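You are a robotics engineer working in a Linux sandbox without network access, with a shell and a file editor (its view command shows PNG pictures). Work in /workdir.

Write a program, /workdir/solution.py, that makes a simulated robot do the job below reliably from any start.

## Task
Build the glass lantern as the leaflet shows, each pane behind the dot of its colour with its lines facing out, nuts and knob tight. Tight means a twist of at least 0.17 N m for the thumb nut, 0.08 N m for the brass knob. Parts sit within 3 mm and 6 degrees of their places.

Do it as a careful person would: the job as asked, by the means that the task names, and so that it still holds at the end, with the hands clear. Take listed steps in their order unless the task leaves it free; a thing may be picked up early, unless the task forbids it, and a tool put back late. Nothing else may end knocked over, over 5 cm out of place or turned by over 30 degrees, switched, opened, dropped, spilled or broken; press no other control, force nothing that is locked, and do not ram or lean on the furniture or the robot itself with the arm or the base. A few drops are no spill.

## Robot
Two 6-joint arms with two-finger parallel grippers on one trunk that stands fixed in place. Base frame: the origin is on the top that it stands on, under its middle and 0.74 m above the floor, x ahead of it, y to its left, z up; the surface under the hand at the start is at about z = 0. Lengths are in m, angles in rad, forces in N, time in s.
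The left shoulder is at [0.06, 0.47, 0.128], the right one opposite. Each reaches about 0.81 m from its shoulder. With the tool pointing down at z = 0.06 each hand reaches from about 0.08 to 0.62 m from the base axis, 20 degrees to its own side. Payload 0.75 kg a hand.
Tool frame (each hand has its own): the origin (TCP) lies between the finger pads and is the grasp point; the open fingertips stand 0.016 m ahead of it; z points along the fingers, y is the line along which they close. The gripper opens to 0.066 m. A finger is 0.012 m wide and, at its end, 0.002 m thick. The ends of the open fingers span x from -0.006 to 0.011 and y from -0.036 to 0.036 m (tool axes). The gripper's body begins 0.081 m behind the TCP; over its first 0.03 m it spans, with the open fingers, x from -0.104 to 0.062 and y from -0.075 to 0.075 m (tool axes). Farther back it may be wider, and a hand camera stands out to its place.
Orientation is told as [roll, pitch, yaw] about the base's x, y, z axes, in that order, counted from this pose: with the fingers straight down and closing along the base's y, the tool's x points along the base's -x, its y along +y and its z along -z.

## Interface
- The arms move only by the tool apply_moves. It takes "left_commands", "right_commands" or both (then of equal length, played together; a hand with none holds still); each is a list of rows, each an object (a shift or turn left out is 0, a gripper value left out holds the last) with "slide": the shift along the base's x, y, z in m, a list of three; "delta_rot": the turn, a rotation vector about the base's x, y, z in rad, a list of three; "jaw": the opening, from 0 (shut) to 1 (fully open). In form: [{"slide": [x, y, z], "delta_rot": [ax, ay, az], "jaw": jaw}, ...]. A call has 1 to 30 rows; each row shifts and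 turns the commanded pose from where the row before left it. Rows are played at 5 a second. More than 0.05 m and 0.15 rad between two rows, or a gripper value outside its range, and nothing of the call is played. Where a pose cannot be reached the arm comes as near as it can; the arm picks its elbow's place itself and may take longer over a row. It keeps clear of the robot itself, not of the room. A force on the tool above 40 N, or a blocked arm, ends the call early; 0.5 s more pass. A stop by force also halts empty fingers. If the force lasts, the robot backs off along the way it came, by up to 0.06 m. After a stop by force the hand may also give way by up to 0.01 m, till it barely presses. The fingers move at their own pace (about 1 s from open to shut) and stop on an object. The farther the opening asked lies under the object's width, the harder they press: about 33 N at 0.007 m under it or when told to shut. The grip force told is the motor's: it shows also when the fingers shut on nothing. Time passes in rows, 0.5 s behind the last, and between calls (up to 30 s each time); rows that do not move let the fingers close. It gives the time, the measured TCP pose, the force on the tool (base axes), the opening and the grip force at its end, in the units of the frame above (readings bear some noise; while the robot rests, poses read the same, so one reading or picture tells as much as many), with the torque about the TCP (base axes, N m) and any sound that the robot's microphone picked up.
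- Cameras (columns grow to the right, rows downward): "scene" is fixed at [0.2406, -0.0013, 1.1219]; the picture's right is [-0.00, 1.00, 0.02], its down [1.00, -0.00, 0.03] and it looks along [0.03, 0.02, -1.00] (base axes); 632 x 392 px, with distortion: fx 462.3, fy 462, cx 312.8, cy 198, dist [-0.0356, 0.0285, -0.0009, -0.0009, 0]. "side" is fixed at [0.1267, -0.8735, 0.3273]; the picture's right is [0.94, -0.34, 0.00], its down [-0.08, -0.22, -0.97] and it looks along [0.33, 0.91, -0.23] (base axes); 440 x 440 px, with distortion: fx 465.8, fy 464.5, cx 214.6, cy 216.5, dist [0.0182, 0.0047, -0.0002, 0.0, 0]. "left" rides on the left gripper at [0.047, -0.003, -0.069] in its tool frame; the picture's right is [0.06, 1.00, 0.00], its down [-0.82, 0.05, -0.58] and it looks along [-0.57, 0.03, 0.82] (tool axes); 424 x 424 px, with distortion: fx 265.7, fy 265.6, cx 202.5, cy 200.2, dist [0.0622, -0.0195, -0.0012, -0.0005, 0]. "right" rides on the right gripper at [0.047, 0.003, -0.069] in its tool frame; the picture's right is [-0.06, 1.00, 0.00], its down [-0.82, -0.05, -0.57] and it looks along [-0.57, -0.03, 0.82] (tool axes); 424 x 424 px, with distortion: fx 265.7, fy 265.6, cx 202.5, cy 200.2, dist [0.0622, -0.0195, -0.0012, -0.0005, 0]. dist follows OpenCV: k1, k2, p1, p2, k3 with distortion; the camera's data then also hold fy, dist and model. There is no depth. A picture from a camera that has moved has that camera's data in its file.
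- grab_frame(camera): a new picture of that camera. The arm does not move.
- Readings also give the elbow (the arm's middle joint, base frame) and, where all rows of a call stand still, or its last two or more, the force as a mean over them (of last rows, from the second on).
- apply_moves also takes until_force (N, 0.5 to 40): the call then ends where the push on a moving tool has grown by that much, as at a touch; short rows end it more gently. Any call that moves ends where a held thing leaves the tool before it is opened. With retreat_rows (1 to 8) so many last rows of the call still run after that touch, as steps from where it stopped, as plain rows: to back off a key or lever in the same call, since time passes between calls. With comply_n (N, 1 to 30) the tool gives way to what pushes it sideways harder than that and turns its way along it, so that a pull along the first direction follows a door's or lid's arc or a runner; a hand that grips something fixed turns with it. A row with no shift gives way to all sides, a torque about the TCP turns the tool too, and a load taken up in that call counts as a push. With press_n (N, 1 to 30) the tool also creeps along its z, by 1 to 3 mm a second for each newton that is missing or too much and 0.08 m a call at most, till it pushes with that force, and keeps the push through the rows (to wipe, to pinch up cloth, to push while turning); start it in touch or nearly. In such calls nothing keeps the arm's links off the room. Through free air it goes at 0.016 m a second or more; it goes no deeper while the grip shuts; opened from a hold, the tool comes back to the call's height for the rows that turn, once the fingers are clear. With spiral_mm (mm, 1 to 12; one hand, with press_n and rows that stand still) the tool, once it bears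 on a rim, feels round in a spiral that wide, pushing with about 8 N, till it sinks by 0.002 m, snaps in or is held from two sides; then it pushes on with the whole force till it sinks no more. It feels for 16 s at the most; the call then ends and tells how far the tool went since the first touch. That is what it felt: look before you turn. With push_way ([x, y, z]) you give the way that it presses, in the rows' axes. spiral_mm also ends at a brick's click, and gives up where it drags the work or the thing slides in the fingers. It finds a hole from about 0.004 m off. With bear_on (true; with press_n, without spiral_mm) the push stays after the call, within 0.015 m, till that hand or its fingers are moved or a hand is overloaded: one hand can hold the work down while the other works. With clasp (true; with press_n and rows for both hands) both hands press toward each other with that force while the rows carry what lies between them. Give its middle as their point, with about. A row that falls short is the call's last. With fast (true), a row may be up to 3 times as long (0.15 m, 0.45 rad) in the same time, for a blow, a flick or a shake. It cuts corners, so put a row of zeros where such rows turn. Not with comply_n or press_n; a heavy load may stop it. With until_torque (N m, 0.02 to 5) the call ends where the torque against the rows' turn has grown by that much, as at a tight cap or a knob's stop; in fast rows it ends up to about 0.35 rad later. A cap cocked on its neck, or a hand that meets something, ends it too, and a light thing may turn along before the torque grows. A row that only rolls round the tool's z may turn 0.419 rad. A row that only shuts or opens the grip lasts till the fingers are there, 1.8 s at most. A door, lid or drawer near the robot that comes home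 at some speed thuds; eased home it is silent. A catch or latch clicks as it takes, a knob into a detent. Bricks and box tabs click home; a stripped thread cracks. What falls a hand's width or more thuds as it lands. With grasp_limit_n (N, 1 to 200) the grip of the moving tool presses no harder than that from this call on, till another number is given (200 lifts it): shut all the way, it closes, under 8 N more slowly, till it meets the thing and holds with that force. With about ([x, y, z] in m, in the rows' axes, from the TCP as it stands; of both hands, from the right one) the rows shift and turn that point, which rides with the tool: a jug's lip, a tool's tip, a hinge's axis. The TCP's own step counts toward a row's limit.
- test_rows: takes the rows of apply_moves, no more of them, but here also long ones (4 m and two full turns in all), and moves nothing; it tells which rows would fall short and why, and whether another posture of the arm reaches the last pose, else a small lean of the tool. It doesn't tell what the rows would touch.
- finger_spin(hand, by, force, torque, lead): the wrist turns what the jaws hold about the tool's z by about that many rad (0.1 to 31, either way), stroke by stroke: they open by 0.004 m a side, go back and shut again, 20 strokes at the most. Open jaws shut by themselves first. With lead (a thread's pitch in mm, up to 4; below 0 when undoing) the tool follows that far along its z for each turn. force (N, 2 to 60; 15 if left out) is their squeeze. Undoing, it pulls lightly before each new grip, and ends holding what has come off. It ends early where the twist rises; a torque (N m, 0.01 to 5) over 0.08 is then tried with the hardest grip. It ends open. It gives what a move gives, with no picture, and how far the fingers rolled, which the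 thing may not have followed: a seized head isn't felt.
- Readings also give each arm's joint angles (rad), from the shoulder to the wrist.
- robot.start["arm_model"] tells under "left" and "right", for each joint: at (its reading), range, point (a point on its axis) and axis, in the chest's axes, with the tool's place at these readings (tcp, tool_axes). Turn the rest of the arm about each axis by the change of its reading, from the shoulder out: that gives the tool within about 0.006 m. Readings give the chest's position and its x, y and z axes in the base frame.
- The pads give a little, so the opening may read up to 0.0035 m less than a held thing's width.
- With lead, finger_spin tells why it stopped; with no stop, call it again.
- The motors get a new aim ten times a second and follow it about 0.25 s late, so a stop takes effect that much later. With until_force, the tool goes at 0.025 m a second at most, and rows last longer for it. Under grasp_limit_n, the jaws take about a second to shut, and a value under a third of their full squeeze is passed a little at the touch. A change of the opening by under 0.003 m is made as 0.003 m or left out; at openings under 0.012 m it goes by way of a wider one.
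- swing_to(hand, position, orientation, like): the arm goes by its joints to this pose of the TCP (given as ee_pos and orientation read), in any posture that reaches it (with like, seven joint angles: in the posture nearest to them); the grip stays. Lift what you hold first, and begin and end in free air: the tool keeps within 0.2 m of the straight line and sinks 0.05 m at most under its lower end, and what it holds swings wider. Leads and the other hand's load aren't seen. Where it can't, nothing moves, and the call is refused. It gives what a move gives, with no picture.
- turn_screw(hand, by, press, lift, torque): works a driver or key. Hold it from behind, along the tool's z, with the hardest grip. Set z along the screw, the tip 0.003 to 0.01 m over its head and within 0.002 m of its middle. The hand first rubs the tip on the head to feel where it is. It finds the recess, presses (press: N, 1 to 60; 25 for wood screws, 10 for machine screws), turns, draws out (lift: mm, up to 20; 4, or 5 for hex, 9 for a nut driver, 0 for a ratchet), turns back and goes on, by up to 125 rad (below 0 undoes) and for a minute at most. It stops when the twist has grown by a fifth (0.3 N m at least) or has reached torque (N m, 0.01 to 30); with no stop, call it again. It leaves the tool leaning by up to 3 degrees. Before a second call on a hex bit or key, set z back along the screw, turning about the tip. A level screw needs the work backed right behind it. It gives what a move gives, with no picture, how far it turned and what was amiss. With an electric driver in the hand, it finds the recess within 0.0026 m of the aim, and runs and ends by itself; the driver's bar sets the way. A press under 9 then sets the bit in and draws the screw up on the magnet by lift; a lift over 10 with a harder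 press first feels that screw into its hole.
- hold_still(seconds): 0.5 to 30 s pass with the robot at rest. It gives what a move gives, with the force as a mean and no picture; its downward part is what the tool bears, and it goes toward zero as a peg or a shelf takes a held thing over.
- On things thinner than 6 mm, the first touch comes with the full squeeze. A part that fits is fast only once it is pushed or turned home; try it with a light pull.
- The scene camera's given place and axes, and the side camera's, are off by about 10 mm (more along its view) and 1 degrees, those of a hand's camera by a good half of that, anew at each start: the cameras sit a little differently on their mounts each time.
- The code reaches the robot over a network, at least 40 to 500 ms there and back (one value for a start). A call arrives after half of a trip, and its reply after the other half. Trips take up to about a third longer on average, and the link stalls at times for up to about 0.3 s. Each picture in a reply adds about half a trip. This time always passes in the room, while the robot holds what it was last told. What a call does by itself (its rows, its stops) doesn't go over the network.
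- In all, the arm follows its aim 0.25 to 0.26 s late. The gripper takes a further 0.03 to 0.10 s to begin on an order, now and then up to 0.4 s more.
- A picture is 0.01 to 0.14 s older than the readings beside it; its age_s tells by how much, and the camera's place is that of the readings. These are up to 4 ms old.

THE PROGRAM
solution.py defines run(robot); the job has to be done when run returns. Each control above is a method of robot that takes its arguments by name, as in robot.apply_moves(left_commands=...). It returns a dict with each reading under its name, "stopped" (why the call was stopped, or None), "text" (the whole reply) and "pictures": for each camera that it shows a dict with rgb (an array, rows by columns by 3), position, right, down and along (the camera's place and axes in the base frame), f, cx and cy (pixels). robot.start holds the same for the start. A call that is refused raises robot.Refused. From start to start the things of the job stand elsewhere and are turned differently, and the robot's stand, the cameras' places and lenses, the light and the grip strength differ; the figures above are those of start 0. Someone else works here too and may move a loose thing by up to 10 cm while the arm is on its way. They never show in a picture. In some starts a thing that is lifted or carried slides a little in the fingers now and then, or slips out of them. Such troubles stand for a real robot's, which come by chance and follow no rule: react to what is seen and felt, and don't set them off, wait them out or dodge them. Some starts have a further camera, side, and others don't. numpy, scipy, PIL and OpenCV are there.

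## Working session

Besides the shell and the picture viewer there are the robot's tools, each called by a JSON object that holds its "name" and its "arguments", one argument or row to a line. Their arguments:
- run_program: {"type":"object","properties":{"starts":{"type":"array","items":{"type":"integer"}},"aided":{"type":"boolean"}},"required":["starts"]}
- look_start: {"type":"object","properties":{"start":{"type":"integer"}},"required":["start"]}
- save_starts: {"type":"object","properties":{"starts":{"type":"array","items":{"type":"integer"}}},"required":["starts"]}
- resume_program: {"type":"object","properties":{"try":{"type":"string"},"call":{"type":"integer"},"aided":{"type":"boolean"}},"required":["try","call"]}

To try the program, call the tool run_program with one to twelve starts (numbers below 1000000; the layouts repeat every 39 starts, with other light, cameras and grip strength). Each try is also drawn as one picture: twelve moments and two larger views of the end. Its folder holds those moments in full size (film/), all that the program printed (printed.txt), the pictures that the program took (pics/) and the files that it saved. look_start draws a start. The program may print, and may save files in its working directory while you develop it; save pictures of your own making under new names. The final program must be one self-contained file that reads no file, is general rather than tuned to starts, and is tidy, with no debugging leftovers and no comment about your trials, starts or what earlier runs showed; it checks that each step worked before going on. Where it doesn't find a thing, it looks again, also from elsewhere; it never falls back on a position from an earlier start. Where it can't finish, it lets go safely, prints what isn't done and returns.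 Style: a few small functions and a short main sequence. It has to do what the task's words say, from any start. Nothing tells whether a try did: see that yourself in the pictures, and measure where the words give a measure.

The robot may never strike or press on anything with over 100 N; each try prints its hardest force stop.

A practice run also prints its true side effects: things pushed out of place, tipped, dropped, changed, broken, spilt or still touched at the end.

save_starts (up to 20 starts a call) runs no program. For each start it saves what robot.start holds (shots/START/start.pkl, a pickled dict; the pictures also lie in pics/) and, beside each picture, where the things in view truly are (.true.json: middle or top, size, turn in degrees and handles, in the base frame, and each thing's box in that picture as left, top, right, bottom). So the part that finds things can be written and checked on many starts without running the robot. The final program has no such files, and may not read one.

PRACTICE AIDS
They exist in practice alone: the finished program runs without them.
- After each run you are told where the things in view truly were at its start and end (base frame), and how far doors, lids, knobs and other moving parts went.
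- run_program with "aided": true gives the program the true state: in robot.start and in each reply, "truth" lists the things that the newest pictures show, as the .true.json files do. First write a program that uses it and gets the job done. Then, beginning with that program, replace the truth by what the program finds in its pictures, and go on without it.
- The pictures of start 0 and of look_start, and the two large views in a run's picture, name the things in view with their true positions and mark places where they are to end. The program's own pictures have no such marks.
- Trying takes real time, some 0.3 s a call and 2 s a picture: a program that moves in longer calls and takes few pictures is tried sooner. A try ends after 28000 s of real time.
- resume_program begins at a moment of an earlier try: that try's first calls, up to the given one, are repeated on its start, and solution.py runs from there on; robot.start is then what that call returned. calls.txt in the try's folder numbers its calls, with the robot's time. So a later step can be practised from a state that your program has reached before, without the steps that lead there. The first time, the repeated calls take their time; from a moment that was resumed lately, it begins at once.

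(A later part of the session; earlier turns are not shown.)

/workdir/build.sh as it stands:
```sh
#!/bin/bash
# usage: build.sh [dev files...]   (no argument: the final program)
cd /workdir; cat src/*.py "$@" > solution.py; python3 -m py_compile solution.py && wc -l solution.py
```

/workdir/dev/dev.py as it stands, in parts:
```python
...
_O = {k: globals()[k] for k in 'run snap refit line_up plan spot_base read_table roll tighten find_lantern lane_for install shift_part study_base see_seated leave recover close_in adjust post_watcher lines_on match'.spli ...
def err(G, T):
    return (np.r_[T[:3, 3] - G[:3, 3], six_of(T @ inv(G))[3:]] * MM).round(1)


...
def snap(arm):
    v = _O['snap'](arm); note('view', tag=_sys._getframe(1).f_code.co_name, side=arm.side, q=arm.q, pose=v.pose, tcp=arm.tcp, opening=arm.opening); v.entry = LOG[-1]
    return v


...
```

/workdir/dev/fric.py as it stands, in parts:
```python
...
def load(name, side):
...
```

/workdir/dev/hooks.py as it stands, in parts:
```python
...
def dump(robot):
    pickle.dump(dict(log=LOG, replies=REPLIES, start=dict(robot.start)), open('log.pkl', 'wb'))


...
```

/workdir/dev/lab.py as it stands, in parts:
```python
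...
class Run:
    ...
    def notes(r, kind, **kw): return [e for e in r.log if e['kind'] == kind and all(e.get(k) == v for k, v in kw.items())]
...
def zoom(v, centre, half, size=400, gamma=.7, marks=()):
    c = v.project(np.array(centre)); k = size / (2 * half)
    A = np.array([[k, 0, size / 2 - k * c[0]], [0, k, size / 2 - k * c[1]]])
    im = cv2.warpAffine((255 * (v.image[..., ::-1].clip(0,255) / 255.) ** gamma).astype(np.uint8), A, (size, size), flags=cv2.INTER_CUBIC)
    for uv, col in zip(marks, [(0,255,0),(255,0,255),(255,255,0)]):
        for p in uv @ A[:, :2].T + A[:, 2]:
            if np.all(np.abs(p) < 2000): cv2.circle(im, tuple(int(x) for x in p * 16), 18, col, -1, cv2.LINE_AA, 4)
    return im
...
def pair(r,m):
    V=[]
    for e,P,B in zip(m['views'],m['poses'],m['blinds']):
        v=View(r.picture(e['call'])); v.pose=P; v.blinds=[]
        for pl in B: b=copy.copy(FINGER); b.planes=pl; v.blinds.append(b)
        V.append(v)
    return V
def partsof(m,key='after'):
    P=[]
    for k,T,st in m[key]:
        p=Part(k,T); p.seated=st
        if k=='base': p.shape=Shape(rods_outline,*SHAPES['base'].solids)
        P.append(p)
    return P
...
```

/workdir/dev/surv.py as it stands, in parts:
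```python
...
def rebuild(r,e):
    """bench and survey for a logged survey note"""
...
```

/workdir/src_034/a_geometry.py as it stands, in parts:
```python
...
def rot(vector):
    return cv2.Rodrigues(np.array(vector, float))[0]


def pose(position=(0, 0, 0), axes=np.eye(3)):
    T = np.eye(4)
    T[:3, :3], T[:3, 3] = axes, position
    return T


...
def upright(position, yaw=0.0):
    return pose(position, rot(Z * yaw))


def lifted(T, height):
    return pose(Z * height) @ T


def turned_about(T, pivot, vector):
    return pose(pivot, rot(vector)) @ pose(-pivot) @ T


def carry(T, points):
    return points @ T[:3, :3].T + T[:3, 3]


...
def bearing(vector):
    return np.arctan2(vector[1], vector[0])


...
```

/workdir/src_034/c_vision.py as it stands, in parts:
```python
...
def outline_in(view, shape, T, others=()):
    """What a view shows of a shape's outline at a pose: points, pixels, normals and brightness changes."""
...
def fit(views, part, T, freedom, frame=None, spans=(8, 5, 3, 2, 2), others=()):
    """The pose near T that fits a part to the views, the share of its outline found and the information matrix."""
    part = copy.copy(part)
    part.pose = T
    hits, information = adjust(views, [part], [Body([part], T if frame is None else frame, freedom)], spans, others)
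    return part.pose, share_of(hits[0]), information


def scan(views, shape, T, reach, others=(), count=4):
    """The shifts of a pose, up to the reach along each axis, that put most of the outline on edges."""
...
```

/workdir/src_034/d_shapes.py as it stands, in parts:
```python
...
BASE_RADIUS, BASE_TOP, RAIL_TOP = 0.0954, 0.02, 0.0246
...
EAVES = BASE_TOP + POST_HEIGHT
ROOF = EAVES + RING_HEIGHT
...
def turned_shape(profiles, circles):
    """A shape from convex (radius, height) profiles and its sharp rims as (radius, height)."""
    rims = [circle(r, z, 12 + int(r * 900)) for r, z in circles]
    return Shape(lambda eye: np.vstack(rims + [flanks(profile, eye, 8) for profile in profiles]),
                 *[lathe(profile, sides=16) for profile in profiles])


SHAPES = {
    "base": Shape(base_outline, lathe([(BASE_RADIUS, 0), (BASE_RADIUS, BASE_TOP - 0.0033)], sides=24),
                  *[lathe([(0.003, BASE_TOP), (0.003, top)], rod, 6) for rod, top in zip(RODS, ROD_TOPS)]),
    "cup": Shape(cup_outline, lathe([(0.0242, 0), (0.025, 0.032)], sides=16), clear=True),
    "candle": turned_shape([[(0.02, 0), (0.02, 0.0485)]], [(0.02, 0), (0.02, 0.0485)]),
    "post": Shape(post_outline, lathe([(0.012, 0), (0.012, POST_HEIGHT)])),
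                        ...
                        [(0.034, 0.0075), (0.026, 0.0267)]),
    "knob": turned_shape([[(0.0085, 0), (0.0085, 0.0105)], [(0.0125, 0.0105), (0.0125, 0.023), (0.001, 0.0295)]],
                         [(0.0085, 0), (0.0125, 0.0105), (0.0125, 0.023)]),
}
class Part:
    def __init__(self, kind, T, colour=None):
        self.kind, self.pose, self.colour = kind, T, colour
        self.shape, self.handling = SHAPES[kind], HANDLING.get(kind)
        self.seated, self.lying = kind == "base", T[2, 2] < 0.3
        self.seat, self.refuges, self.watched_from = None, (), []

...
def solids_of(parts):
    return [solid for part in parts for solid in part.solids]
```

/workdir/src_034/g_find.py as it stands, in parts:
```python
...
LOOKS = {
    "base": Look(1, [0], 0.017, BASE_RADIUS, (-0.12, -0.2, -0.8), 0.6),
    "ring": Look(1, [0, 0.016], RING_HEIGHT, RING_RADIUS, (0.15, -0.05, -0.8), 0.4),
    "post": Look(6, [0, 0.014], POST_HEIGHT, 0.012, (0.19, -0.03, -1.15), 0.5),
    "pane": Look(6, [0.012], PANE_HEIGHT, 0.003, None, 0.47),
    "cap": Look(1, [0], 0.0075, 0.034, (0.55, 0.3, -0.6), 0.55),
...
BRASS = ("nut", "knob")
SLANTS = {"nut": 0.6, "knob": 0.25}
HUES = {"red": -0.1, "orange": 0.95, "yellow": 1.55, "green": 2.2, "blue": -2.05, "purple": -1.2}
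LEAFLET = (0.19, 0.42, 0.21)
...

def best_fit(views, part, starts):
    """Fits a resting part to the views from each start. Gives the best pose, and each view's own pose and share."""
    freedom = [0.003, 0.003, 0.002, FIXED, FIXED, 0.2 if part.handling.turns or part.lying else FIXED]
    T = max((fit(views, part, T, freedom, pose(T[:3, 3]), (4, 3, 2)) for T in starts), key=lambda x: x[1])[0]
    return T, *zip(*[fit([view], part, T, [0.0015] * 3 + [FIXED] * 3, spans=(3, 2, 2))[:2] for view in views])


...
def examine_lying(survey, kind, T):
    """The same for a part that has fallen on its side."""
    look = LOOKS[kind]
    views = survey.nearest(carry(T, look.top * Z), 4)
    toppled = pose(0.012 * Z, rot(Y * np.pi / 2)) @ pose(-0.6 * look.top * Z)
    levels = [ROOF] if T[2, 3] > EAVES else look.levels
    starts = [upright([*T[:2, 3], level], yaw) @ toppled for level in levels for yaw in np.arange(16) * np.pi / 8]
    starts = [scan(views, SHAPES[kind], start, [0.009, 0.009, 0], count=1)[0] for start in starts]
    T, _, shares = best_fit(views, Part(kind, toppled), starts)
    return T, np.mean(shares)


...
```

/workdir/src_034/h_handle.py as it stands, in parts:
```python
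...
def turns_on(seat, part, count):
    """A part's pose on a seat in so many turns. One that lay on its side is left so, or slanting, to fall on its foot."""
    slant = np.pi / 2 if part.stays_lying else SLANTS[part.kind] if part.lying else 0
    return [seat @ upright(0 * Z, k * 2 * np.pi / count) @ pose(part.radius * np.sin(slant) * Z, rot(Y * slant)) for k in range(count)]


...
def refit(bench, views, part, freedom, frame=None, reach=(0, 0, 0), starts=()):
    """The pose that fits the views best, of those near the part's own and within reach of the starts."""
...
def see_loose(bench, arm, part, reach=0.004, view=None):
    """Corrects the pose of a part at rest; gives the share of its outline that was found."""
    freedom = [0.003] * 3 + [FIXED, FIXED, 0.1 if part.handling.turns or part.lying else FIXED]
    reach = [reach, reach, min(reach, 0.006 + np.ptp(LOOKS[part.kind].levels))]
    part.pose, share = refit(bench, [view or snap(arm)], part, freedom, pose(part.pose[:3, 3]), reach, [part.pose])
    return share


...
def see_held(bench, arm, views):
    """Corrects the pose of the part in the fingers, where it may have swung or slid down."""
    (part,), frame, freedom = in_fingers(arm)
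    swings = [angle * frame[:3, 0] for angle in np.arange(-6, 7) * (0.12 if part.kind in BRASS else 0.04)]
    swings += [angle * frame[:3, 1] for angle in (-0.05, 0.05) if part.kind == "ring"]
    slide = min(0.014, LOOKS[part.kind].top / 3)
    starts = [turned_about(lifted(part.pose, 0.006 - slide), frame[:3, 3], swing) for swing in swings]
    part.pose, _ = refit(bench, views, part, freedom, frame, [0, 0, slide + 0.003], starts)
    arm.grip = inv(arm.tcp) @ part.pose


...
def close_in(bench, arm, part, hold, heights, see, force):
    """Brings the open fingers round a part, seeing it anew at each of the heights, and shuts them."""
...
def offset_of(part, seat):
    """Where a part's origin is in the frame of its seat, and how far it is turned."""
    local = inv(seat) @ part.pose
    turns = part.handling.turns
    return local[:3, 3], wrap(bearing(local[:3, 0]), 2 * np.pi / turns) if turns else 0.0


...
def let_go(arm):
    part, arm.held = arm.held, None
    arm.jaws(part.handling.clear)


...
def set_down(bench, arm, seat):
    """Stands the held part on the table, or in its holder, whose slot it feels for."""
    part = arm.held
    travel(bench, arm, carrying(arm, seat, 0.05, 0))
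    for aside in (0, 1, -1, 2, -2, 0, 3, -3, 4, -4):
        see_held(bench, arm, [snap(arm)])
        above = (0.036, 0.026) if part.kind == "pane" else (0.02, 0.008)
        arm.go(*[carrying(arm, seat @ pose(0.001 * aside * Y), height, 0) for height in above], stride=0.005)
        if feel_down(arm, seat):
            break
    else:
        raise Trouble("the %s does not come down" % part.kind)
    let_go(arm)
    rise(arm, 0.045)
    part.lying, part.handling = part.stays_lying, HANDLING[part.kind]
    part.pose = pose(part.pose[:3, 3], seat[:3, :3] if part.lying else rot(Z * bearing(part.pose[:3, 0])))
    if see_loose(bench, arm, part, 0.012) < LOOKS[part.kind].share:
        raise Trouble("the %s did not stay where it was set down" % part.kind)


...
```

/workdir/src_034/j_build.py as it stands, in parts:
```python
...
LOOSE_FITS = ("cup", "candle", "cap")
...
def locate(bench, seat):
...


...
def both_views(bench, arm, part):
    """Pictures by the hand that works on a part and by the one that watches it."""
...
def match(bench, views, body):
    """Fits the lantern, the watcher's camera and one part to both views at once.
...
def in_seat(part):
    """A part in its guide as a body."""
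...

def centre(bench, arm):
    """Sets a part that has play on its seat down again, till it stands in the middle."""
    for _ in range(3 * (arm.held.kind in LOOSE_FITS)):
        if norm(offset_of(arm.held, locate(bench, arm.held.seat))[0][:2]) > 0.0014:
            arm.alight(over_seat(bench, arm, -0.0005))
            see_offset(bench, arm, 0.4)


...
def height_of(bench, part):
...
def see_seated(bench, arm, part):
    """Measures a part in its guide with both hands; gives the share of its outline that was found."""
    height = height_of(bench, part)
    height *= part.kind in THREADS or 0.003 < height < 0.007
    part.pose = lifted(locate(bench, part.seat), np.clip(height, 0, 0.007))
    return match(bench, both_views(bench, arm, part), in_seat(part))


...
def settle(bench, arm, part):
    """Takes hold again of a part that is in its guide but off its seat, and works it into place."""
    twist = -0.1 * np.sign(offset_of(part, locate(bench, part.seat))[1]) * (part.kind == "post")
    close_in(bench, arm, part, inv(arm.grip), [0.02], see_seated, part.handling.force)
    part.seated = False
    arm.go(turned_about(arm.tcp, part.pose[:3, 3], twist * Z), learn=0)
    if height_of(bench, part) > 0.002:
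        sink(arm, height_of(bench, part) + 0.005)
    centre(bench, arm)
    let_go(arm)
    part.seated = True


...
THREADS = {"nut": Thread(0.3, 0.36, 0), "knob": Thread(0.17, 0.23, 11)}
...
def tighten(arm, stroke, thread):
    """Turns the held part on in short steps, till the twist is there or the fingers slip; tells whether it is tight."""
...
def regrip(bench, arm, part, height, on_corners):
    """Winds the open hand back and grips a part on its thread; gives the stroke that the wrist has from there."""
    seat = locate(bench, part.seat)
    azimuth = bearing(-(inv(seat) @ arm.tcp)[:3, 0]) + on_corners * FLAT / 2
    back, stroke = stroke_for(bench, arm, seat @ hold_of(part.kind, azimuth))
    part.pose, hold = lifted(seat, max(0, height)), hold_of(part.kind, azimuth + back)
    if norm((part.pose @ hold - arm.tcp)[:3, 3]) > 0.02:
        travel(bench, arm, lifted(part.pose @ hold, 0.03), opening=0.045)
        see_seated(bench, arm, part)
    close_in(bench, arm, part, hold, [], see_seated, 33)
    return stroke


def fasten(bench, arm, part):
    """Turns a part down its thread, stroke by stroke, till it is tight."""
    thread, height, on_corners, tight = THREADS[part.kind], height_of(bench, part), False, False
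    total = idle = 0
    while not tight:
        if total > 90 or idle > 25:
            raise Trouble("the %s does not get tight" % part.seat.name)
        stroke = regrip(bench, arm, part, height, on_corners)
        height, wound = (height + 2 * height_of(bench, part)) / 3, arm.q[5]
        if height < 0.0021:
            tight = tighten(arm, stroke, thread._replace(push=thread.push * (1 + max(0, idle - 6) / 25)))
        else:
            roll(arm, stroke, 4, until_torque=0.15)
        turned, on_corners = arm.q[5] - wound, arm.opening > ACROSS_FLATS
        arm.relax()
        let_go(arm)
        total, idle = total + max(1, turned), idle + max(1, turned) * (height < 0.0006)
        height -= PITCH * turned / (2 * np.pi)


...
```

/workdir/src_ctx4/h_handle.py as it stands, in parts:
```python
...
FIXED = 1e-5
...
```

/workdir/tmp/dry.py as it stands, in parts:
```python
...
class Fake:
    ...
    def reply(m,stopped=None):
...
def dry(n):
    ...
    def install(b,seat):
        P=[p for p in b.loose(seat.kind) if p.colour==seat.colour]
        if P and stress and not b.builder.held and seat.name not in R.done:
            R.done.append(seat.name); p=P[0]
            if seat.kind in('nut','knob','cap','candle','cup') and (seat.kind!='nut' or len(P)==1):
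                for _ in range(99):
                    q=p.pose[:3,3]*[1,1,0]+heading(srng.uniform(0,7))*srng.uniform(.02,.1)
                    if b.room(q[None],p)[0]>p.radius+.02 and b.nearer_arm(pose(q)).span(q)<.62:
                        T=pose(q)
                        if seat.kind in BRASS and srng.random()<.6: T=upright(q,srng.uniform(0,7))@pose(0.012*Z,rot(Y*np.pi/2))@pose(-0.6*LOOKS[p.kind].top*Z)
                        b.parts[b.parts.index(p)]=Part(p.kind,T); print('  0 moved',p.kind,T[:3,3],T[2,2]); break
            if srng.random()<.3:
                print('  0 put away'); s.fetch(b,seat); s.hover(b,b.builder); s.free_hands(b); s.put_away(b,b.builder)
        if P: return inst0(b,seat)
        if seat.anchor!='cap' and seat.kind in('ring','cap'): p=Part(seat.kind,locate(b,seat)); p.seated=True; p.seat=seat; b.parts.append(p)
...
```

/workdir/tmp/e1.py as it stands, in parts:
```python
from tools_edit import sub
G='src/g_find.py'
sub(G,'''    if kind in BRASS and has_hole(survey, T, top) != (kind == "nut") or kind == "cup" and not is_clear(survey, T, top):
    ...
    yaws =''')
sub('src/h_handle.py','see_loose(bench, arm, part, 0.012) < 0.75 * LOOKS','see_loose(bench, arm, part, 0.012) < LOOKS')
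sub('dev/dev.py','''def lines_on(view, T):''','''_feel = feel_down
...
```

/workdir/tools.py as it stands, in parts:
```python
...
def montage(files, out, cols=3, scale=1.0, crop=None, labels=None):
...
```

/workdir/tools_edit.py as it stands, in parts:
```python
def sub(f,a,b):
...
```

```bash
cd /workdir && cat > tmp/e.py <<'EOF'
from tools_edit import sub
f='src/j_build.py'
sub(f,'''    height = height_of(bench, part)
    height *= part.kind in THREADS or 0.003 < height < 0.007
    part.pose = lifted(locate(bench, part.seat), np.clip(height, 0, 0.007))
    return match(bench, both_views(bench, arm, part), in_seat(part))
''','''    seat = locate(bench, part.seat)
    shift, turn = offset_of(part, seat)
    kept = [part.kind in LOOSE_FITS] * 2 + [part.kind in THREADS or 0.003 < shift[2] < 0.007]
    part.pose = seat @ upright(np.clip(shift * kept, [-0.003, -0.003, 0], [0.003, 0.003, 0.007]), turn * (part.kind == "post"))
    views = both_views(bench, arm, part)
    share = match(bench, views, in_seat(part))
    if part.kind == "post" and share < 0.8:
        on_rails = [locate(bench, part.seat) @ upright((RAIL_TOP - BASE_TOP) * Z, yaw) for yaw in np.arange(30) * np.pi / 15]
        part.pose, _ = refit(bench, views, part, in_seat(part).freedom, starts=on_rails)
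        share = match(bench, views, in_seat(part))
    return share
''')
sub(f,'''    twist = -0.1 * np.sign(offset_of(part, locate(bench, part.seat))[1]) * (part.kind == "post")
    close_in(bench, arm, part, inv(arm.grip), [0.02], see_seated, part.handling.force)
''','''    grip, turn = arm.grip, offset_of(part, locate(bench, part.seat))[1] * (part.kind == "post")
    twist = np.clip(-turn, -0.7, 0.7)
    close_in(bench, arm, part, upright(0 * Z, -turn - twist / 2) @ inv(grip), [0.02], see_seated, part.handling.force)
''')
sub(f,'''    centre(bench, arm)
    let_go(arm)
    part.seated = True
''','''    centre(bench, arm)
    let_go(arm)
    part.seated, arm.grip = True, grip
''')
sub(f,'''            tight = tighten(arm, stroke, thread._replace(push=thread.push * (1 + max(0, idle - 6) / 25)))
''','''            push = min(thread.push, 0.4 * arm.reply[arm.side + "_finger_force"]) * (1 + max(0, idle - 6) / 25)
            tight = tighten(arm, stroke, thread._replace(push=push))
''')
sub(f,'''idle + max(1, turned) * (height < 0.0006)''','''idle + turned * (height < 0.0006)''')
f='src/h_handle.py'
sub(f,'''    swings = [angle * frame[:3, 0] for angle in np.arange(-6, 7) * (0.12 if part.kind in BRASS else 0.04)]
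''','''    swings = [angle * frame[:3, 0] for angle in np.arange(-6, 7) * (0.12 if part.kind in BRASS and len(views) > 1 else 0.04)]
''')
sub(f,'''    freedom = [0.003] * 3 + [FIXED, FIXED, 0.1 if part.handling.turns or part.lying else FIXED]
    reach = [reach, reach, min(reach, 0.006 + np.ptp(LOOKS[part.kind].levels))]
    part.pose, share = refit(bench, [view or snap(arm)], part, freedom, pose(part.pose[:3, 3]), reach, [part.pose])
''','''    reach = [reach, reach, 0 if part.lying else min(reach, 0.006 + np.ptp(LOOKS[part.kind].levels))]
    part.pose, share = refit(bench, [view or snap(arm)], part, *at_rest(part, part.pose, 0.0005 if part.lying else 0.003, 0.1),
                             reach, [part.pose])
''')
f='src/g_find.py'
sub(f,'''def best_fit(views, part, starts):''','''def at_rest(part, T, rise, turn):
    """The freedom of a part that rests at a pose, with so much in height and in yaw, and the frame that it is told in."""
    if not part.lying:
        return [0.003, 0.003, rise, FIXED, FIXED, turn if part.handling.turns else FIXED], pose(T[:3, 3])
    middle = upright(carry(T, part.handling.height * Z), bearing(T[:3, 2]))
    return [0.003, 0.003, rise, FIXED, 0.05 if part.kind == "knob" else FIXED, turn], middle


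def best_fit(views, part, starts):''')
sub(f,'''    freedom = [0.003, 0.003, 0.002, FIXED, FIXED, 0.2 if part.handling.turns or part.lying else FIXED]
    T = max((fit(views, part, T, freedom, pose(T[:3, 3]), (4, 3, 2)) for T in starts), key=lambda x: x[1])[0]
''','''    T = max((fit(views, part, T, *at_rest(part, T, 0.002, 0.2), (4, 3, 2)) for T in starts), key=lambda x: x[1])[0]
''')
sub(f,'''    toppled = pose(0.012 * Z, rot(Y * np.pi / 2)) @ pose(-0.6 * look.top * Z)
    levels = [ROOF] if T[2, 3] > EAVES else look.levels
    starts = [upright([*T[:2, 3], level], yaw) @ toppled for level in levels for yaw in np.arange(16) * np.pi / 8]
    starts = [scan(views, SHAPES[kind], start, [0.009, 0.009, 0], count=1)[0] for start in starts]
    T, _, shares = best_fit(views, Part(kind, toppled), starts)
''','''    toppled = [pose(0.012 * Z, rot(Y * slant)) @ pose(-0.6 * look.top * Z) for slant in TOPPLED[kind]]
    levels = [ROOF] if T[2, 3] > EAVES else look.levels
    starts = [upright([*T[:2, 3], level], yaw) @ rest for level, yaw, rest in itertools.product(levels, np.arange(16) * np.pi / 8, toppled)]
    starts = [scan(views, SHAPES[kind], start, [0.009, 0.009, 0], count=1)[0] for start in starts]
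    T, _, shares = best_fit(views, Part(kind, toppled[0]), starts)
''')
sub(f,'''SLANTS = {"nut": 0.6, "knob": 0.25}
''','''SLANTS = {"nut": 0.6, "knob": 0.15}
TOPPLED = {"nut": [np.pi / 2], "knob": [np.pi / 2, 1.17]}
''')
sub('src/d_shapes.py','T[2, 2] < 0.3','T[2, 2] < 0.7')
EOF
./py tmp/e.py; ./build.sh dev/hooks.py dev/dev.py; cat > tmp/a.py <<'EOF'
from dev.lab import *
import pickle
D=[]
for d in ('034_start22','034_start24'):
    r=Run(d)
    for f in r.notes('fit'):
        if f['what']=='knob' and f['tag'].startswith('loose') and not (d.endswith('24') and 1817<=f['call']<=1974): D.append((d[-2:],f['call'],[Vw(r,f['view'])],f['T'],[]))
    for m in [m for m in r.notes('match') if m['what']=='knob'][::5]:
        P=partsof(m); p=P[m['index']]; D.append((d[-2:],m['call'],pair(r,m),p.pose,solids_of(q for q in P if q is not p and q.seated)))
    del r
pickle.dump(D,open('tmp/knobs.pkl','wb'))
print(len(D))
EOF
./py tmp/a.py; cat > tmp/a.py <<'EOF'
from dev.lab import *
D=pickle.load(open('tmp/knobs.pkl','rb'))
def shape(rn,zn,zb,zt,tip,rt,more):
    if zn is None: return SHAPES['knob']
    return turned_shape([[(rn,0),(rn,zn)],[(rn,zn+.0003),(.0125,zb),(.0125,zt),(rt,tip)]],[(rn,0),(.0125,zb),(.0125,zt)]+[(rn,zn)]*more)
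def ev(sh):
    G={}
    out=[]
    for n,c,V,T,o in D:
        p=Part('knob',T); p.shape=sh
        if p.lying:
            mid=carry(T,.017*Z); St=[turned_about(T,mid,-a*T[:3,1]) for a in (0,.4)]
            St=[scan(V,sh,x,[.004,.004,0],count=1)[0] for x in St]+St
            T2,s_=max((s._O['adjust'] and fit(V,p,x,*at_rest(p,x,.001,.1),(5,3,2,2))[:2] for x in St),key=lambda x:x[1]); k='tilt' if n=='24' and c>2070 else 'level'
        else:
            T2,s_,_=fit(V,p,T,[.001,.001,.002]+[FIXED]*3,None,(3,2,2),o); k='seat' if o else 'stand'
        G.setdefault(k,[]).append((s_,T2[2,2],(T2-T)[2,3]*1e3)); out.append((V,T2,o,c))
    return {k:np.mean(v,0).round(2).tolist() for k,v in G.items()},out
for a in [(0,None,0,0,0,0,0),(.0075,.008,.0115,.023,.0295,.001,0),(.0075,.008,.0115,.023,.0295,.001,1),(.0075,.0075,.0105,.0225,.0285,.002,1),(.0078,.0075,.011,.0225,.029,.002,1),(.0075,.0075,.011,.022,.028,.002,1),(.0075,.007,.0105,.022,.0285,.002,1),(.0075,.008,.0115,.022,.0275,.002,1)]:
    res,out=ev(shape(*a)); print(a,res)
sh=shape(.0075,.0075,.011,.022,.028,.002,1); _,out=ev(sh)
ims=[zoom(V[-1],carry(T,.015*Z),.022*265/norm(V[-1].pose[:3,3]-T[:3,3]),300,marks=[outline_in(V[-1],sh,T,o)[1]]) for V,T,o,c in out[::3]]
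montage(ims,'tmp/m1.png',5,labels=[str(x[3]) for x in out[::3]])
EOF
./py tmp/a.py
```

```text
2330 solution.py
43
(0, None, 0, 0, 0, 0, 0) {'stand': [0.7, 1.0, 0.03], 'level': [0.59, 0.27, -4.35], 'seat': [0.7, 1.0, -0.01], 'tilt': [0.71, 0.37, -6.31]}
(0.0075, 0.008, 0.0115, 0.023, 0.0295, 0.001, 0) {'stand': [0.73, 1.0, 0.2], 'level': [0.64, 0.26, -3.22], 'seat': [0.77, 1.0, -0.17], 'tilt': [0.79, 0.39, -5.78]}
(0.0075, 0.008, 0.0115, 0.023, 0.0295, 0.001, 1) {'stand': [0.73, 1.0, 0.19], 'level': [0.66, 0.22, -2.67], 'seat': [0.77, 1.0, -0.18], 'tilt': [0.79, 0.38, -5.38]}
(0.0075, 0.0075, 0.0105, 0.0225, 0.0285, 0.002, 1) {'stand': [0.72, 1.0, 0.54], 'level': [0.68, 0.23, -2.78], 'seat': [0.77, 1.0, 0.45], 'tilt': [0.77, 0.39, -6.12]}
(0.0078, 0.0075, 0.011, 0.0225, 0.029, 0.002, 1) {'stand': [0.75, 1.0, 0.59], 'level': [0.65, 0.22, -3.13], 'seat': [0.76, 1.0, 0.07], 'tilt': [0.79, 0.4, -6.3]}
(0.0075, 0.0075, 0.011, 0.022, 0.028, 0.002, 1) {'stand': [0.71, 1.0, 1.0], 'level': [0.62, 0.22, -3.13], 'seat': [0.71, 1.0, 0.36], 'tilt': [0.74, 0.44, -6.55]}
(0.0075, 0.007, 0.0105, 0.022, 0.0285, 0.002, 1) {'stand': [0.74, 1.0, 1.03], 'level': [0.63, 0.21, -2.8], 'seat': [0.75, 1.0, 0.51], 'tilt': [0.75, 0.4, -6.19]}
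(0.0075, 0.008, 0.0115, 0.022, 0.0275, 0.002, 1) {'stand': [0.69, 1.0, 1.0], 'level': [0.6, 0.23, -3.09], 'seat': [0.71, 1.0, 0.42], 'tilt': [0.66, 0.47, -6.97]}
```

View /workdir/tmp/m1.png

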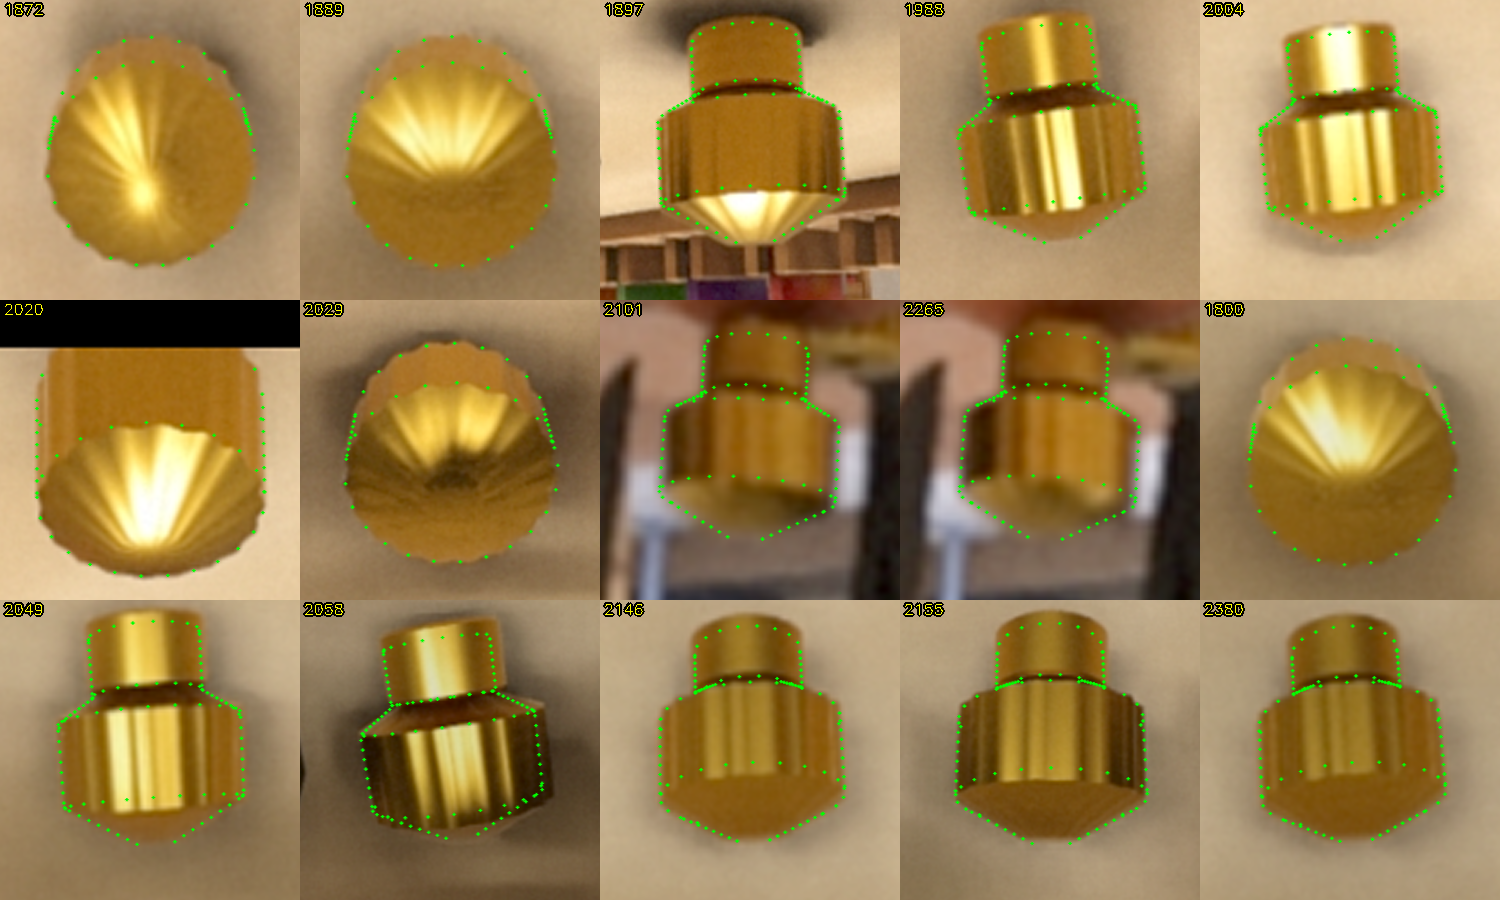

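```bash
cd /workdir && cat > tmp/e.py <<'EOF'
from tools_edit import sub
sub('src/d_shapes.py','''    "knob": turned_shape([[(0.0085, 0), (0.0085, 0.0105)], [(0.0125, 0.0105), (0.0125, 0.023), (0.001, 0.0295)]],
                         [(0.0085, 0), (0.0125, 0.0105), (0.0125, 0.023)]),''','''    "knob": turned_shape([[(0.0076, 0), (0.0076, 0.008)], [(0.0076, 0.0083), (0.0125, 0.0115), (0.0125, 0.023), (0.001, 0.0295)]],
                         [(0.0076, 0), (0.0076, 0.008), (0.0125, 0.0115), (0.0125, 0.023)]),''')
EOF
./py tmp/e.py; ./build.sh dev/hooks.py dev/dev.py; cat > tmp/a.py <<'EOF'
from dev.lab import *
import time
refit0=s._O['refit']; s.adjust=s._O['adjust']
class B: pass
for d in sys.argv[1:]:
    r=Run(d); print(d)
    for m in r.notes('match'):
        if m['what']=='post' and m['tag'] in('leave','close_in') and (m['share']<.85) and m['call']<700 and not 232<m['call']<570:
            P=partsof(m); p=P[m['index']]; b=B(); b.parts=P; V=pair(r,m); t=time.time()
            on=[m['seat']@upright((RAIL_TOP-BASE_TOP)*Z,y) for y in np.arange(30)*np.pi/15]
            T,sh=refit0(b,V,p,in_seat(p).freedom,starts=on); p.pose=T; o,tn=offset_of(p,m['seat'])
            print(' post',m['call'],m['tag'],'%.2f -> %.2f'%(m['share'],sh),(o*1e3).round(1),'%.0f'%np.degrees(tn),'%.1fs'%(time.time()-t))
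    for f in r.notes('fit'):
        if f['tag']=='held/set_down' and f['what'] in BRASS:
            p=Part(f['what'],f['T0']); b=B(); b.parts=[Part(*x) for x in f['parts']]; fr,frame,reach,_=f['args']; slide=min(.014,LOOKS[p.kind].top/3)
            st=[turned_about(lifted(p.pose,.006-slide),frame[:3,3],a*frame[:3,0]) for a in np.arange(-6,7)*.04]
            T,sh=refit0(b,[Vw(r,f['view'])],p,fr,frame,reach,st); e=s.err(f['T0'],T)
            if abs(e[3:]).max()>2 or abs(e[:3]).max()>2.5: print(' held',f['call'],f['what'],'%.2f'%sh,e)
    last=None
    for f in r.notes('fit'):
        if f['tag'].startswith('loose') and f['what'] in BRASS and f['T0'][2,2]<.7:
            T0=last[1] if last and f['call']-last[0]<8 and 'close_in' in f['tag'] else f['T0']
            p=Part(f['what'],T0); b=B(); b.parts=[Part(*x) for x in f['parts']]; R=.015 if 'take' in f['tag'] else .004
            T,sh=refit0(b,[Vw(r,f['view'])],p,*at_rest(p,p.pose,.0005,.1),[R,R,0],[p.pose]); last=f['call'],T
            print(' L',f['call'],f['what'][0],'%.2f/%.2f'%(sh,f['share']),*(carry(T,p.handling.height*Z)*1e3).round(1),end=';')
    print(); del r
EOF
./py tmp/a.py 034_start7 034_start22 034_start24
```

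```text
2330 solution.py
034_start7
 post 212 leave 0.65 -> 0.77 [-0.1  0.2  4.5] 18 1.5s
 post 216 close_in 0.64 -> 0.77 [-0.1  0.3  4.5] 18 1.4s
 post 220 close_in 0.63 -> 0.76 [0.1 0.4 4.2] 18 1.3s
 post 224 close_in 0.66 -> 0.80 [-0.   0.3  4.3] 18 1.3s
 post 231 leave 0.63 -> 0.82 [-0.2  0.3  4.5] 23 1.4s
 post 577 leave 0.65 -> 0.80 [-0.4  0.3  4.5] 27 1.4s
 post 581 close_in 0.66 -> 0.82 [-0.2  0.2  4.4] 27 1.3s
 post 585 close_in 0.64 -> 0.76 [-0.1  0.1  4.6] 27 1.2s
 post 592 leave 0.57 -> 0.80 [-0.4  0.   4.5] 41 1.3s
 held 1863 nut 0.90 [-0.5 -0.4 -2.8 -0.5 -2.  -0.3]
 held 2410 nut 0.68 [ 0.9 -0.3 -3.5  2.1  4.   0. ]
 L 1844 n 0.77/0.92 475.1 419.0 12.1; L 1847 n 0.77/0.87 475.2 418.7 12.1; L 1850 n 0.81/0.82 475.6 418.3 12.2; L 1854 n 0.84/0.85 475.8 418.0 11.6; L 1859 n 0.87/0.80 476.2 417.9 11.2; L 1870 n 0.90/0.92 483.6 417.3 7.6; L 1872 n 0.84/0.73 483.2 417.7 13.7; L 1875 n 0.74/0.73 483.4 417.6 13.7; L 1878 n 0.60/0.61 483.5 417.9 13.6; L 2232 n 0.85/0.88 492.4 198.7 13.1; L 2234 n 0.84/0.76 492.7 198.7 12.8; L 2237 n 0.83/0.83 492.5 198.3 12.5; L 2240 n 0.97/0.75 492.3 198.5 12.0; L 2251 n 0.86/0.83 468.8 266.3 13.1; L 2253 n 0.80/0.72 470.7 265.5 13.4; L 2256 n 0.80/0.77 470.9 265.8 13.4; L 2259 n 0.63/0.67 471.0 265.7 13.2;
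034_start22
 held 1082 nut 0.89 [-2.7 -0.4 -0.7 -0.   0.1  0. ]
 L 1490 n 0.84/0.82 320.1 131.8 10.2; L 1492 n 0.71/0.81 320.2 131.7 10.3; L 1494 n 0.69/0.77 320.1 131.4 10.3; L 1496 n 0.73/0.76 320.2 131.9 10.4; L 1507 n 0.85/0.82 354.4 127.4 10.7; L 1509 n 0.55/0.57 354.1 127.4 11.9; L 1512 n 0.55/0.60 353.9 127.6 12.1; L 1515 n 0.58/0.61 354.1 127.1 11.7; L 1522 n 0.51/0.58 354.3 127.1 11.7; L 1529 n 0.53/0.57 354.3 127.2 11.8; L 1536 n 0.55/0.60 354.1 126.9 11.7; L 1543 n 0.49/0.51 354.1 126.9 11.8; L 1550 n 0.52/0.64 354.4 127.0 11.6; L 1556 n 0.51/0.58 354.3 127.0 11.4; L 1631 n 0.54/0.53 354.7 127.2 10.1; L 1634 n 0.50/0.64 354.8 127.1 10.2; L 1637 n 0.61/0.58 354.8 127.0 9.8; L 1640 n 0.59/0.68 354.6 126.9 9.8; L 1984 k 0.58/0.56 475.5 -428.1 12.0; L 1988 k 0.55/0.39 475.7 -428.6 12.7; L 1991 k 0.49/0.41 476.1 -428.4 13.2; L 2002 k 0.45/0.57 481.7 -413.4 5.6; L 2004 k 0.75/0.67 480.8 -414.0 13.2; L 2006 k 0.71/0.59 480.7 -413.6 13.5; L 2009 k 0.75/0.52 480.6 -413.8 13.9;
034_start24
 held 1344 nut 0.95 [ 0.2  0.4 -2.7  0.6 -0.   0.1]
 L 1426 n 0.75/0.75 410.3 240.7 11.9; L 1429 n 0.64/0.66 410.3 240.8 11.9; L 1432 n 0.76/0.76 410.1 240.8 12.1; L 1443 n 0.81/0.80 409.1 237.4 14.1; L 1445 n 0.68/0.77 409.2 236.0 14.3; L 1448 n 0.63/0.73 409.0 236.0 14.1; L 1451 n 0.59/0.69 409.1 236.0 13.7; L 2049 k 0.52/0.45 486.2 -421.2 12.4; L 2052 k 0.50/0.42 486.8 -420.7 12.5; L 2055 k 0.60/0.48 487.2 -420.8 12.7; L 2058 k 0.57/0.48 486.9 -421.0 12.9; L 2060 k 0.61/0.46 486.9 -420.8 12.7; L 2071 k 0.20/0.47 478.4 -426.2 11.4; L 2146 k 0.61/0.49 468.9 -426.8 11.2; L 2149 k 0.59/0.50 469.0 -426.8 11.3; L 2152 k 0.47/0.39 469.0 -426.7 11.8; L 2155 k 0.59/0.40 469.2 -426.7 11.9; L 2158 k 0.63/0.36 469.3 -427.0 12.2; L 2233 k 0.65/0.41 468.8 -426.9 10.8; L 2380 k 0.61/0.39 468.9 -426.8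 11.5;
```

```bash
cd /workdir && cat > tmp/e.py <<'EOF'
from tools_edit import sub
f='src/h_handle.py'
sub(f,'''    part.pose = pose(part.pose[:3, 3], seat[:3, :3] if part.lying else rot(Z * bearing(part.pose[:3, 0])))
''','''    part.pose = seat if part.lying else upright(part.pose[:3, 3], bearing(part.pose[:3, 0]))
''')
sub(f,'''    return [seat @ upright(0 * Z, k * 2 * np.pi / count) @ pose(part.radius * np.sin(slant) * Z, rot(Y * slant)) for k in range(count)]
''','''    rest = pose(LOOKS[part.kind].radius * np.sin(slant) * Z, rot(Y * slant))
    return [seat @ upright(0 * Z, k * 2 * np.pi / count) @ rest for k in range(count)]
''')
EOF
./py tmp/e.py; ./build.sh dev/hooks.py dev/dev.py; cat > tmp/a.py <<'EOF'
from dev.surv import *
import time
s.adjust=s._O['adjust']; s.find_lantern=s._O['find_lantern']
class B: pass
for d in sys.argv[1:]:
    r=Run(d); print(d); out=[]
    for m in r.notes('match'):
        if m['what']=='post' and m['tag']=='leave' and abs(offset_of(partsof(m)[m['index']],m['seat'])[0][2])<.0015:
            P=partsof(m); p=P[m['index']]; V=pair(r,m); o=solids_of(q for q in P if q is not p)
            best=max(fit(V,p,m['seat']@upright((RAIL_TOP-BASE_TOP)*Z,y),in_seat(p).freedom,None,(5,3,2,2),o)[1] for y in np.arange(1,30)*np.pi/15)
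            out.append('%.2f/%.2f'%(m['share'],best))
    print(' seated/false',*out)
    for e in r.notes('survey'):
        if e['call']<150 or e['call']>1800 and not d.endswith('7'):
            b,S=rebuild(r,e); t=time.time(); s._O['read_table'](b,S)
            f=lambda L:['%s%s(%d,%d,%d)%.1f'%(k,'L'*int(T[2,2]<.7),*T[:3,3]*1e3,T[2,2]) for k,T in L if k in BRASS]
            print(' ',e['call'],*f([(p.kind,p.pose) for p in b.parts if not p.seated]),' was',*f([x[:2] for x in e['found']]),'%.0fs'%(time.time()-t))
    del r
EOF
export OMP_NUM_THREADS=1; ./py tmp/a.py 034_start22 > tmp/o1.txt 2>&1 & cd /workdir; ./py tmp/a.py 034_start24 > tmp/o2.txt 2>&1; wait; cat tmp/o1.txt tmp/o2.txt
```

```text
2331 solution.py
034_start22
 seated/false 0.88/0.57 0.78/0.53 0.84/0.64 0.87/0.59 0.86/0.55 0.88/0.60
  100 nut(394,162,0)1.0 nut(182,276,13)1.0 nut(185,328,13)1.0 knob(562,-299,0)1.0  was nut(394,162,0)1.0 nut(182,276,13)1.0 nut(185,328,13)1.0 knob(562,-299,0)1.0 36s
  1981 knobL(461,-418,7)0.4  was knobL(462,-417,11)-0.0 11s
034_start24
 seated/false 0.90/0.57 0.87/0.68 0.89/0.64 0.93/0.59 0.91/0.79 0.92/0.76
  100 nut(177,250,14)1.0 nut(217,363,15)1.0 nut(197,307,14)1.0 knob(518,-348,-1)1.0  was nut(177,250,14)1.0 nut(217,363,15)1.0 nut(197,307,14)1.0 knob(518,-348,0)1.0 34s
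  1889 knobL(470,-422,5)0.4  was 11s
  1961 knobL(470,-422,6)0.4  was knob(485,-421,-4)1.0 12s
  2046 knobL(470,-423,6)0.4  was knobL(469,-422,12)0.0 10s
  2143 knobL(453,-428,6)0.4  was knobL(452,-428,11)0.0 10s
  2230 knobL(454,-428,6)0.4  was knobL(453,-427,10)0.0 14s
  2305 knobL(453,-428,6)0.4  was 10s
  2377 knobL(454,-428,6)0.4  was knobL(453,-428,11)0.0 9s
```

```bash
cd /workdir && cat > tmp/e.py <<'EOF'
from tools_edit import sub
f='src/h_handle.py'
sub(f,'''    slant = np.pi / 2 if part.stays_lying else SLANTS[part.kind] if part.lying else 0
    rest = pose(LOOKS[part.kind].radius * np.sin(slant) * Z, rot(Y * slant))
''','''    slant = TOPPLED[part.kind][0] if part.stays_lying else SLANTS[part.kind] if part.lying else 0
    rest = pose(part.radius * np.sin(slant) * Z, rot(Y * slant))
''')
sub('src/g_find.py','''"knob": [np.pi / 2, 1.17]}''','''"knob": [1.17, np.pi / 2]}''')
sub('dev/dry.py','''pose(0.012*Z,rot(Y*np.pi/2))''','''pose(0.012*Z,rot(Y*TOPPLED[p.kind][0]))''')
EOF
./py tmp/e.py; cp dev/dry.py tmp/dry.py; ./build.sh dev/hooks.py dev/dev.py
bash dryall.sh > tmp/dryall.txt 2>&1; cut -c1-2500 tmp/dryall.txt
```

```text
2331 solution.py
0 21s 0 SHIFTED nut  [0.272 0.216] [0.11  0.084] calls 922;2 29s 0 SHIFTED nut  [0.231 0.203] [0.11  0.068] 0 SHIFTED nut  [0.221 0.267] [0.11  0.068] calls 962;4 27s 0 SHIFTED cup  [0.165 0.074] [0.526 0.228] 0 SHIFTED knob  [ 0.653 -0.436] [0.383 0.02 ] calls 968;6 24s 0 SHIFTED cup  [0.238 0.064] [0.126 0.116] 0 SHIFTED candle  [ 0.242 -0.088] [ 0.11  -0.316] 0 SHIFTED knob  [ 0.155 -0.059] [ 0.334 -0.172] 0 SHIFTED nut  [0.239 0.214] [0.11  0.084] 0 SHIFTED nut  [0.251 0.344] [0.11  0.084] calls 1031;8 21s 0 SHIFTED nut  [0.197 0.289] [0.11  0.084] calls 940;10 23s 0 SHIFTED nut  [0.204 0.309] [ 0.366 -0.028] calls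 929;12 22s 0 SHIFTED nut  [0.184 0.324] [ 0.366 -0.028] 0 SHIFTED knob  [ 0.495 -0.072] [ 0.542 -0.204] calls 952;14 27s 0 SHIFTED candle  [ 0.147 -0.063] [ 0.11  -0.188] 0 SHIFTED nut  [0.199 0.208] [0.11  0.084] 0 SHIFTED nut  [0.164 0.334] [0.11  0.084] calls 971;16 26s 0 SHIFTED cup  [ 0.122 -0.076] [ 0.11  -0.188] 0 SHIFTED nut  [0.207 0.299] [ 0.366 -0.028] 0 SHIFTED knob  [ 0.642 -0.344] [ 0.558 -0.348] calls 964;18 26s 0 SHIFTED cup  [ 0.189 -0.009] [ 0.11  -0.173] 0 SHIFTED nut  [0.209 0.277] [0.11  0.084] 0 SHIFTED knob  [ 0.638 -0.459] [ 0.558 -0.46 ] calls 974;20 21s 0 SHIFTED knob  [ 0.177 -0.131] [ 0.11  -0.156] 0 SHIFTED nut  [0.17  0.263] [0.11  0.068] calls 962;22 23s 0 SHIFTED nut  [0.207 0.205] [0.35  0.004] calls 914;24 21s 0 SHIFTED nut  [0.186 0.311] [ 0.366 -0.028] calls 920;26 26s 0 SHIFTED candle  [ 0.156 -0.113] [ 0.11  -0.172] 0 SHIFTED nut  [0.18  0.198] [ 0.398 -0.028] 0 SHIFTED knob  [ 0.64  -0.403] [ 0.558 -0.396] calls 960;28 21s 0 SHIFTED cup  [ 0.211 -0.115] [ 0.126 -0.188] 0 SHIFTED nut  [0.199 0.161] [0.11  0.068] calls 941;30 22s 0 SHIFTED cup  [ 0.174 -0.086] [ 0.11  -0.188] 0 SHIFTED nut  [0.155 0.233] [0.11  0.068] calls 959;32 27s 0 SHIFTED nut  [0.191 0.311] [ 0.365 -0.01 ] 0 SHIFTED knob  [ 0.658 -0.289] [ 0.558 -0.285] calls 946;34 23s 0 SHIFTED cup  [ 0.194 -0.008] [ 0.286 -0.46 ] 0 SHIFTED nut  [0.229 0.281] [0.349 0.005] calls 971;36 24s 0 SHIFTED nut  [0.178 0.298] [0.11  0.068] 0 SHIFTED nut  [0.194 0.427] [0.126 0.26 ] calls 944;38 25s 0 SHIFTED nut  [0.185 0.299] [0.11  0.084] 0 SHIFTED knob  [ 0.63  -0.453] [ 0.558 -0.46 ] calls 960;1 28s 0 SHIFTED nut  [0.243 0.225] [0.11  0.068] 0 SHIFTED nut  [0.248 0.355] [0.11  0.068] calls 940;3 26s 0 SHIFTED nut  [0.236 0.15 ] [0.11  0.068] 0 SHIFTED nut  [0.165 0.259] [0.11  0.068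] calls 936;5 22s 0 SHIFTED candle  [ 0.179 -0.119] [ 0.126 -0.188] 0 
```

```bash
cd /workdir && grep -c "calls" tmp/o3.txt; grep -c "Tr\|UNR\|Error" tmp/o3.txt; export OMP_NUM_THREADS=1; (./py tmp/dry.py 101 111 104 106 > tmp/o1.txt 2>&1 & ./py tmp/dry.py 133 127 110 112 > tmp/o2.txt 2>&1; wait); cat tmp/o1.txt tmp/o2.txt | sed 's/0 SHIFTED \([a-z]* [a-z]*\) \[[^]]*\] \[[^]]*\]/\1/g' | cut -c1-250; rm -rf src_035; cp -r src src_035; rm -f runs/034_start7/log.pkl; df -h /workdir | tail -1
```

```text
39
0
101 | 30s | missing {} | nut  | nut  | nut  | knob lying | knob  | calls 1048 rows 6441
111 | 26s | missing {} | nut  | nut  | knob  | calls 1094 rows 6495
104 | 26s | missing {} | cup  | nut  | calls 1124 rows 6787
106 | 35s | missing {} | cup  | candle  | knob  | nut  | nut lying | nut  | nut  | calls 1363 rows 8259
133 | 30s | missing {} | cup  | nut  | nut  | knob lying | knob  | calls 1182 rows 7277
127 | 26s | missing {} | nut  | nut  | knob  | calls 1100 rows 6587
110 | 30s | missing {} | nut  | nut  | calls 1080 rows 6586
112 | 31s | missing {} | nut  | nut lying | nut  | knob  | calls 1171 rows 7054
/dev/vda        252G  3.4G   78G   5% /
```

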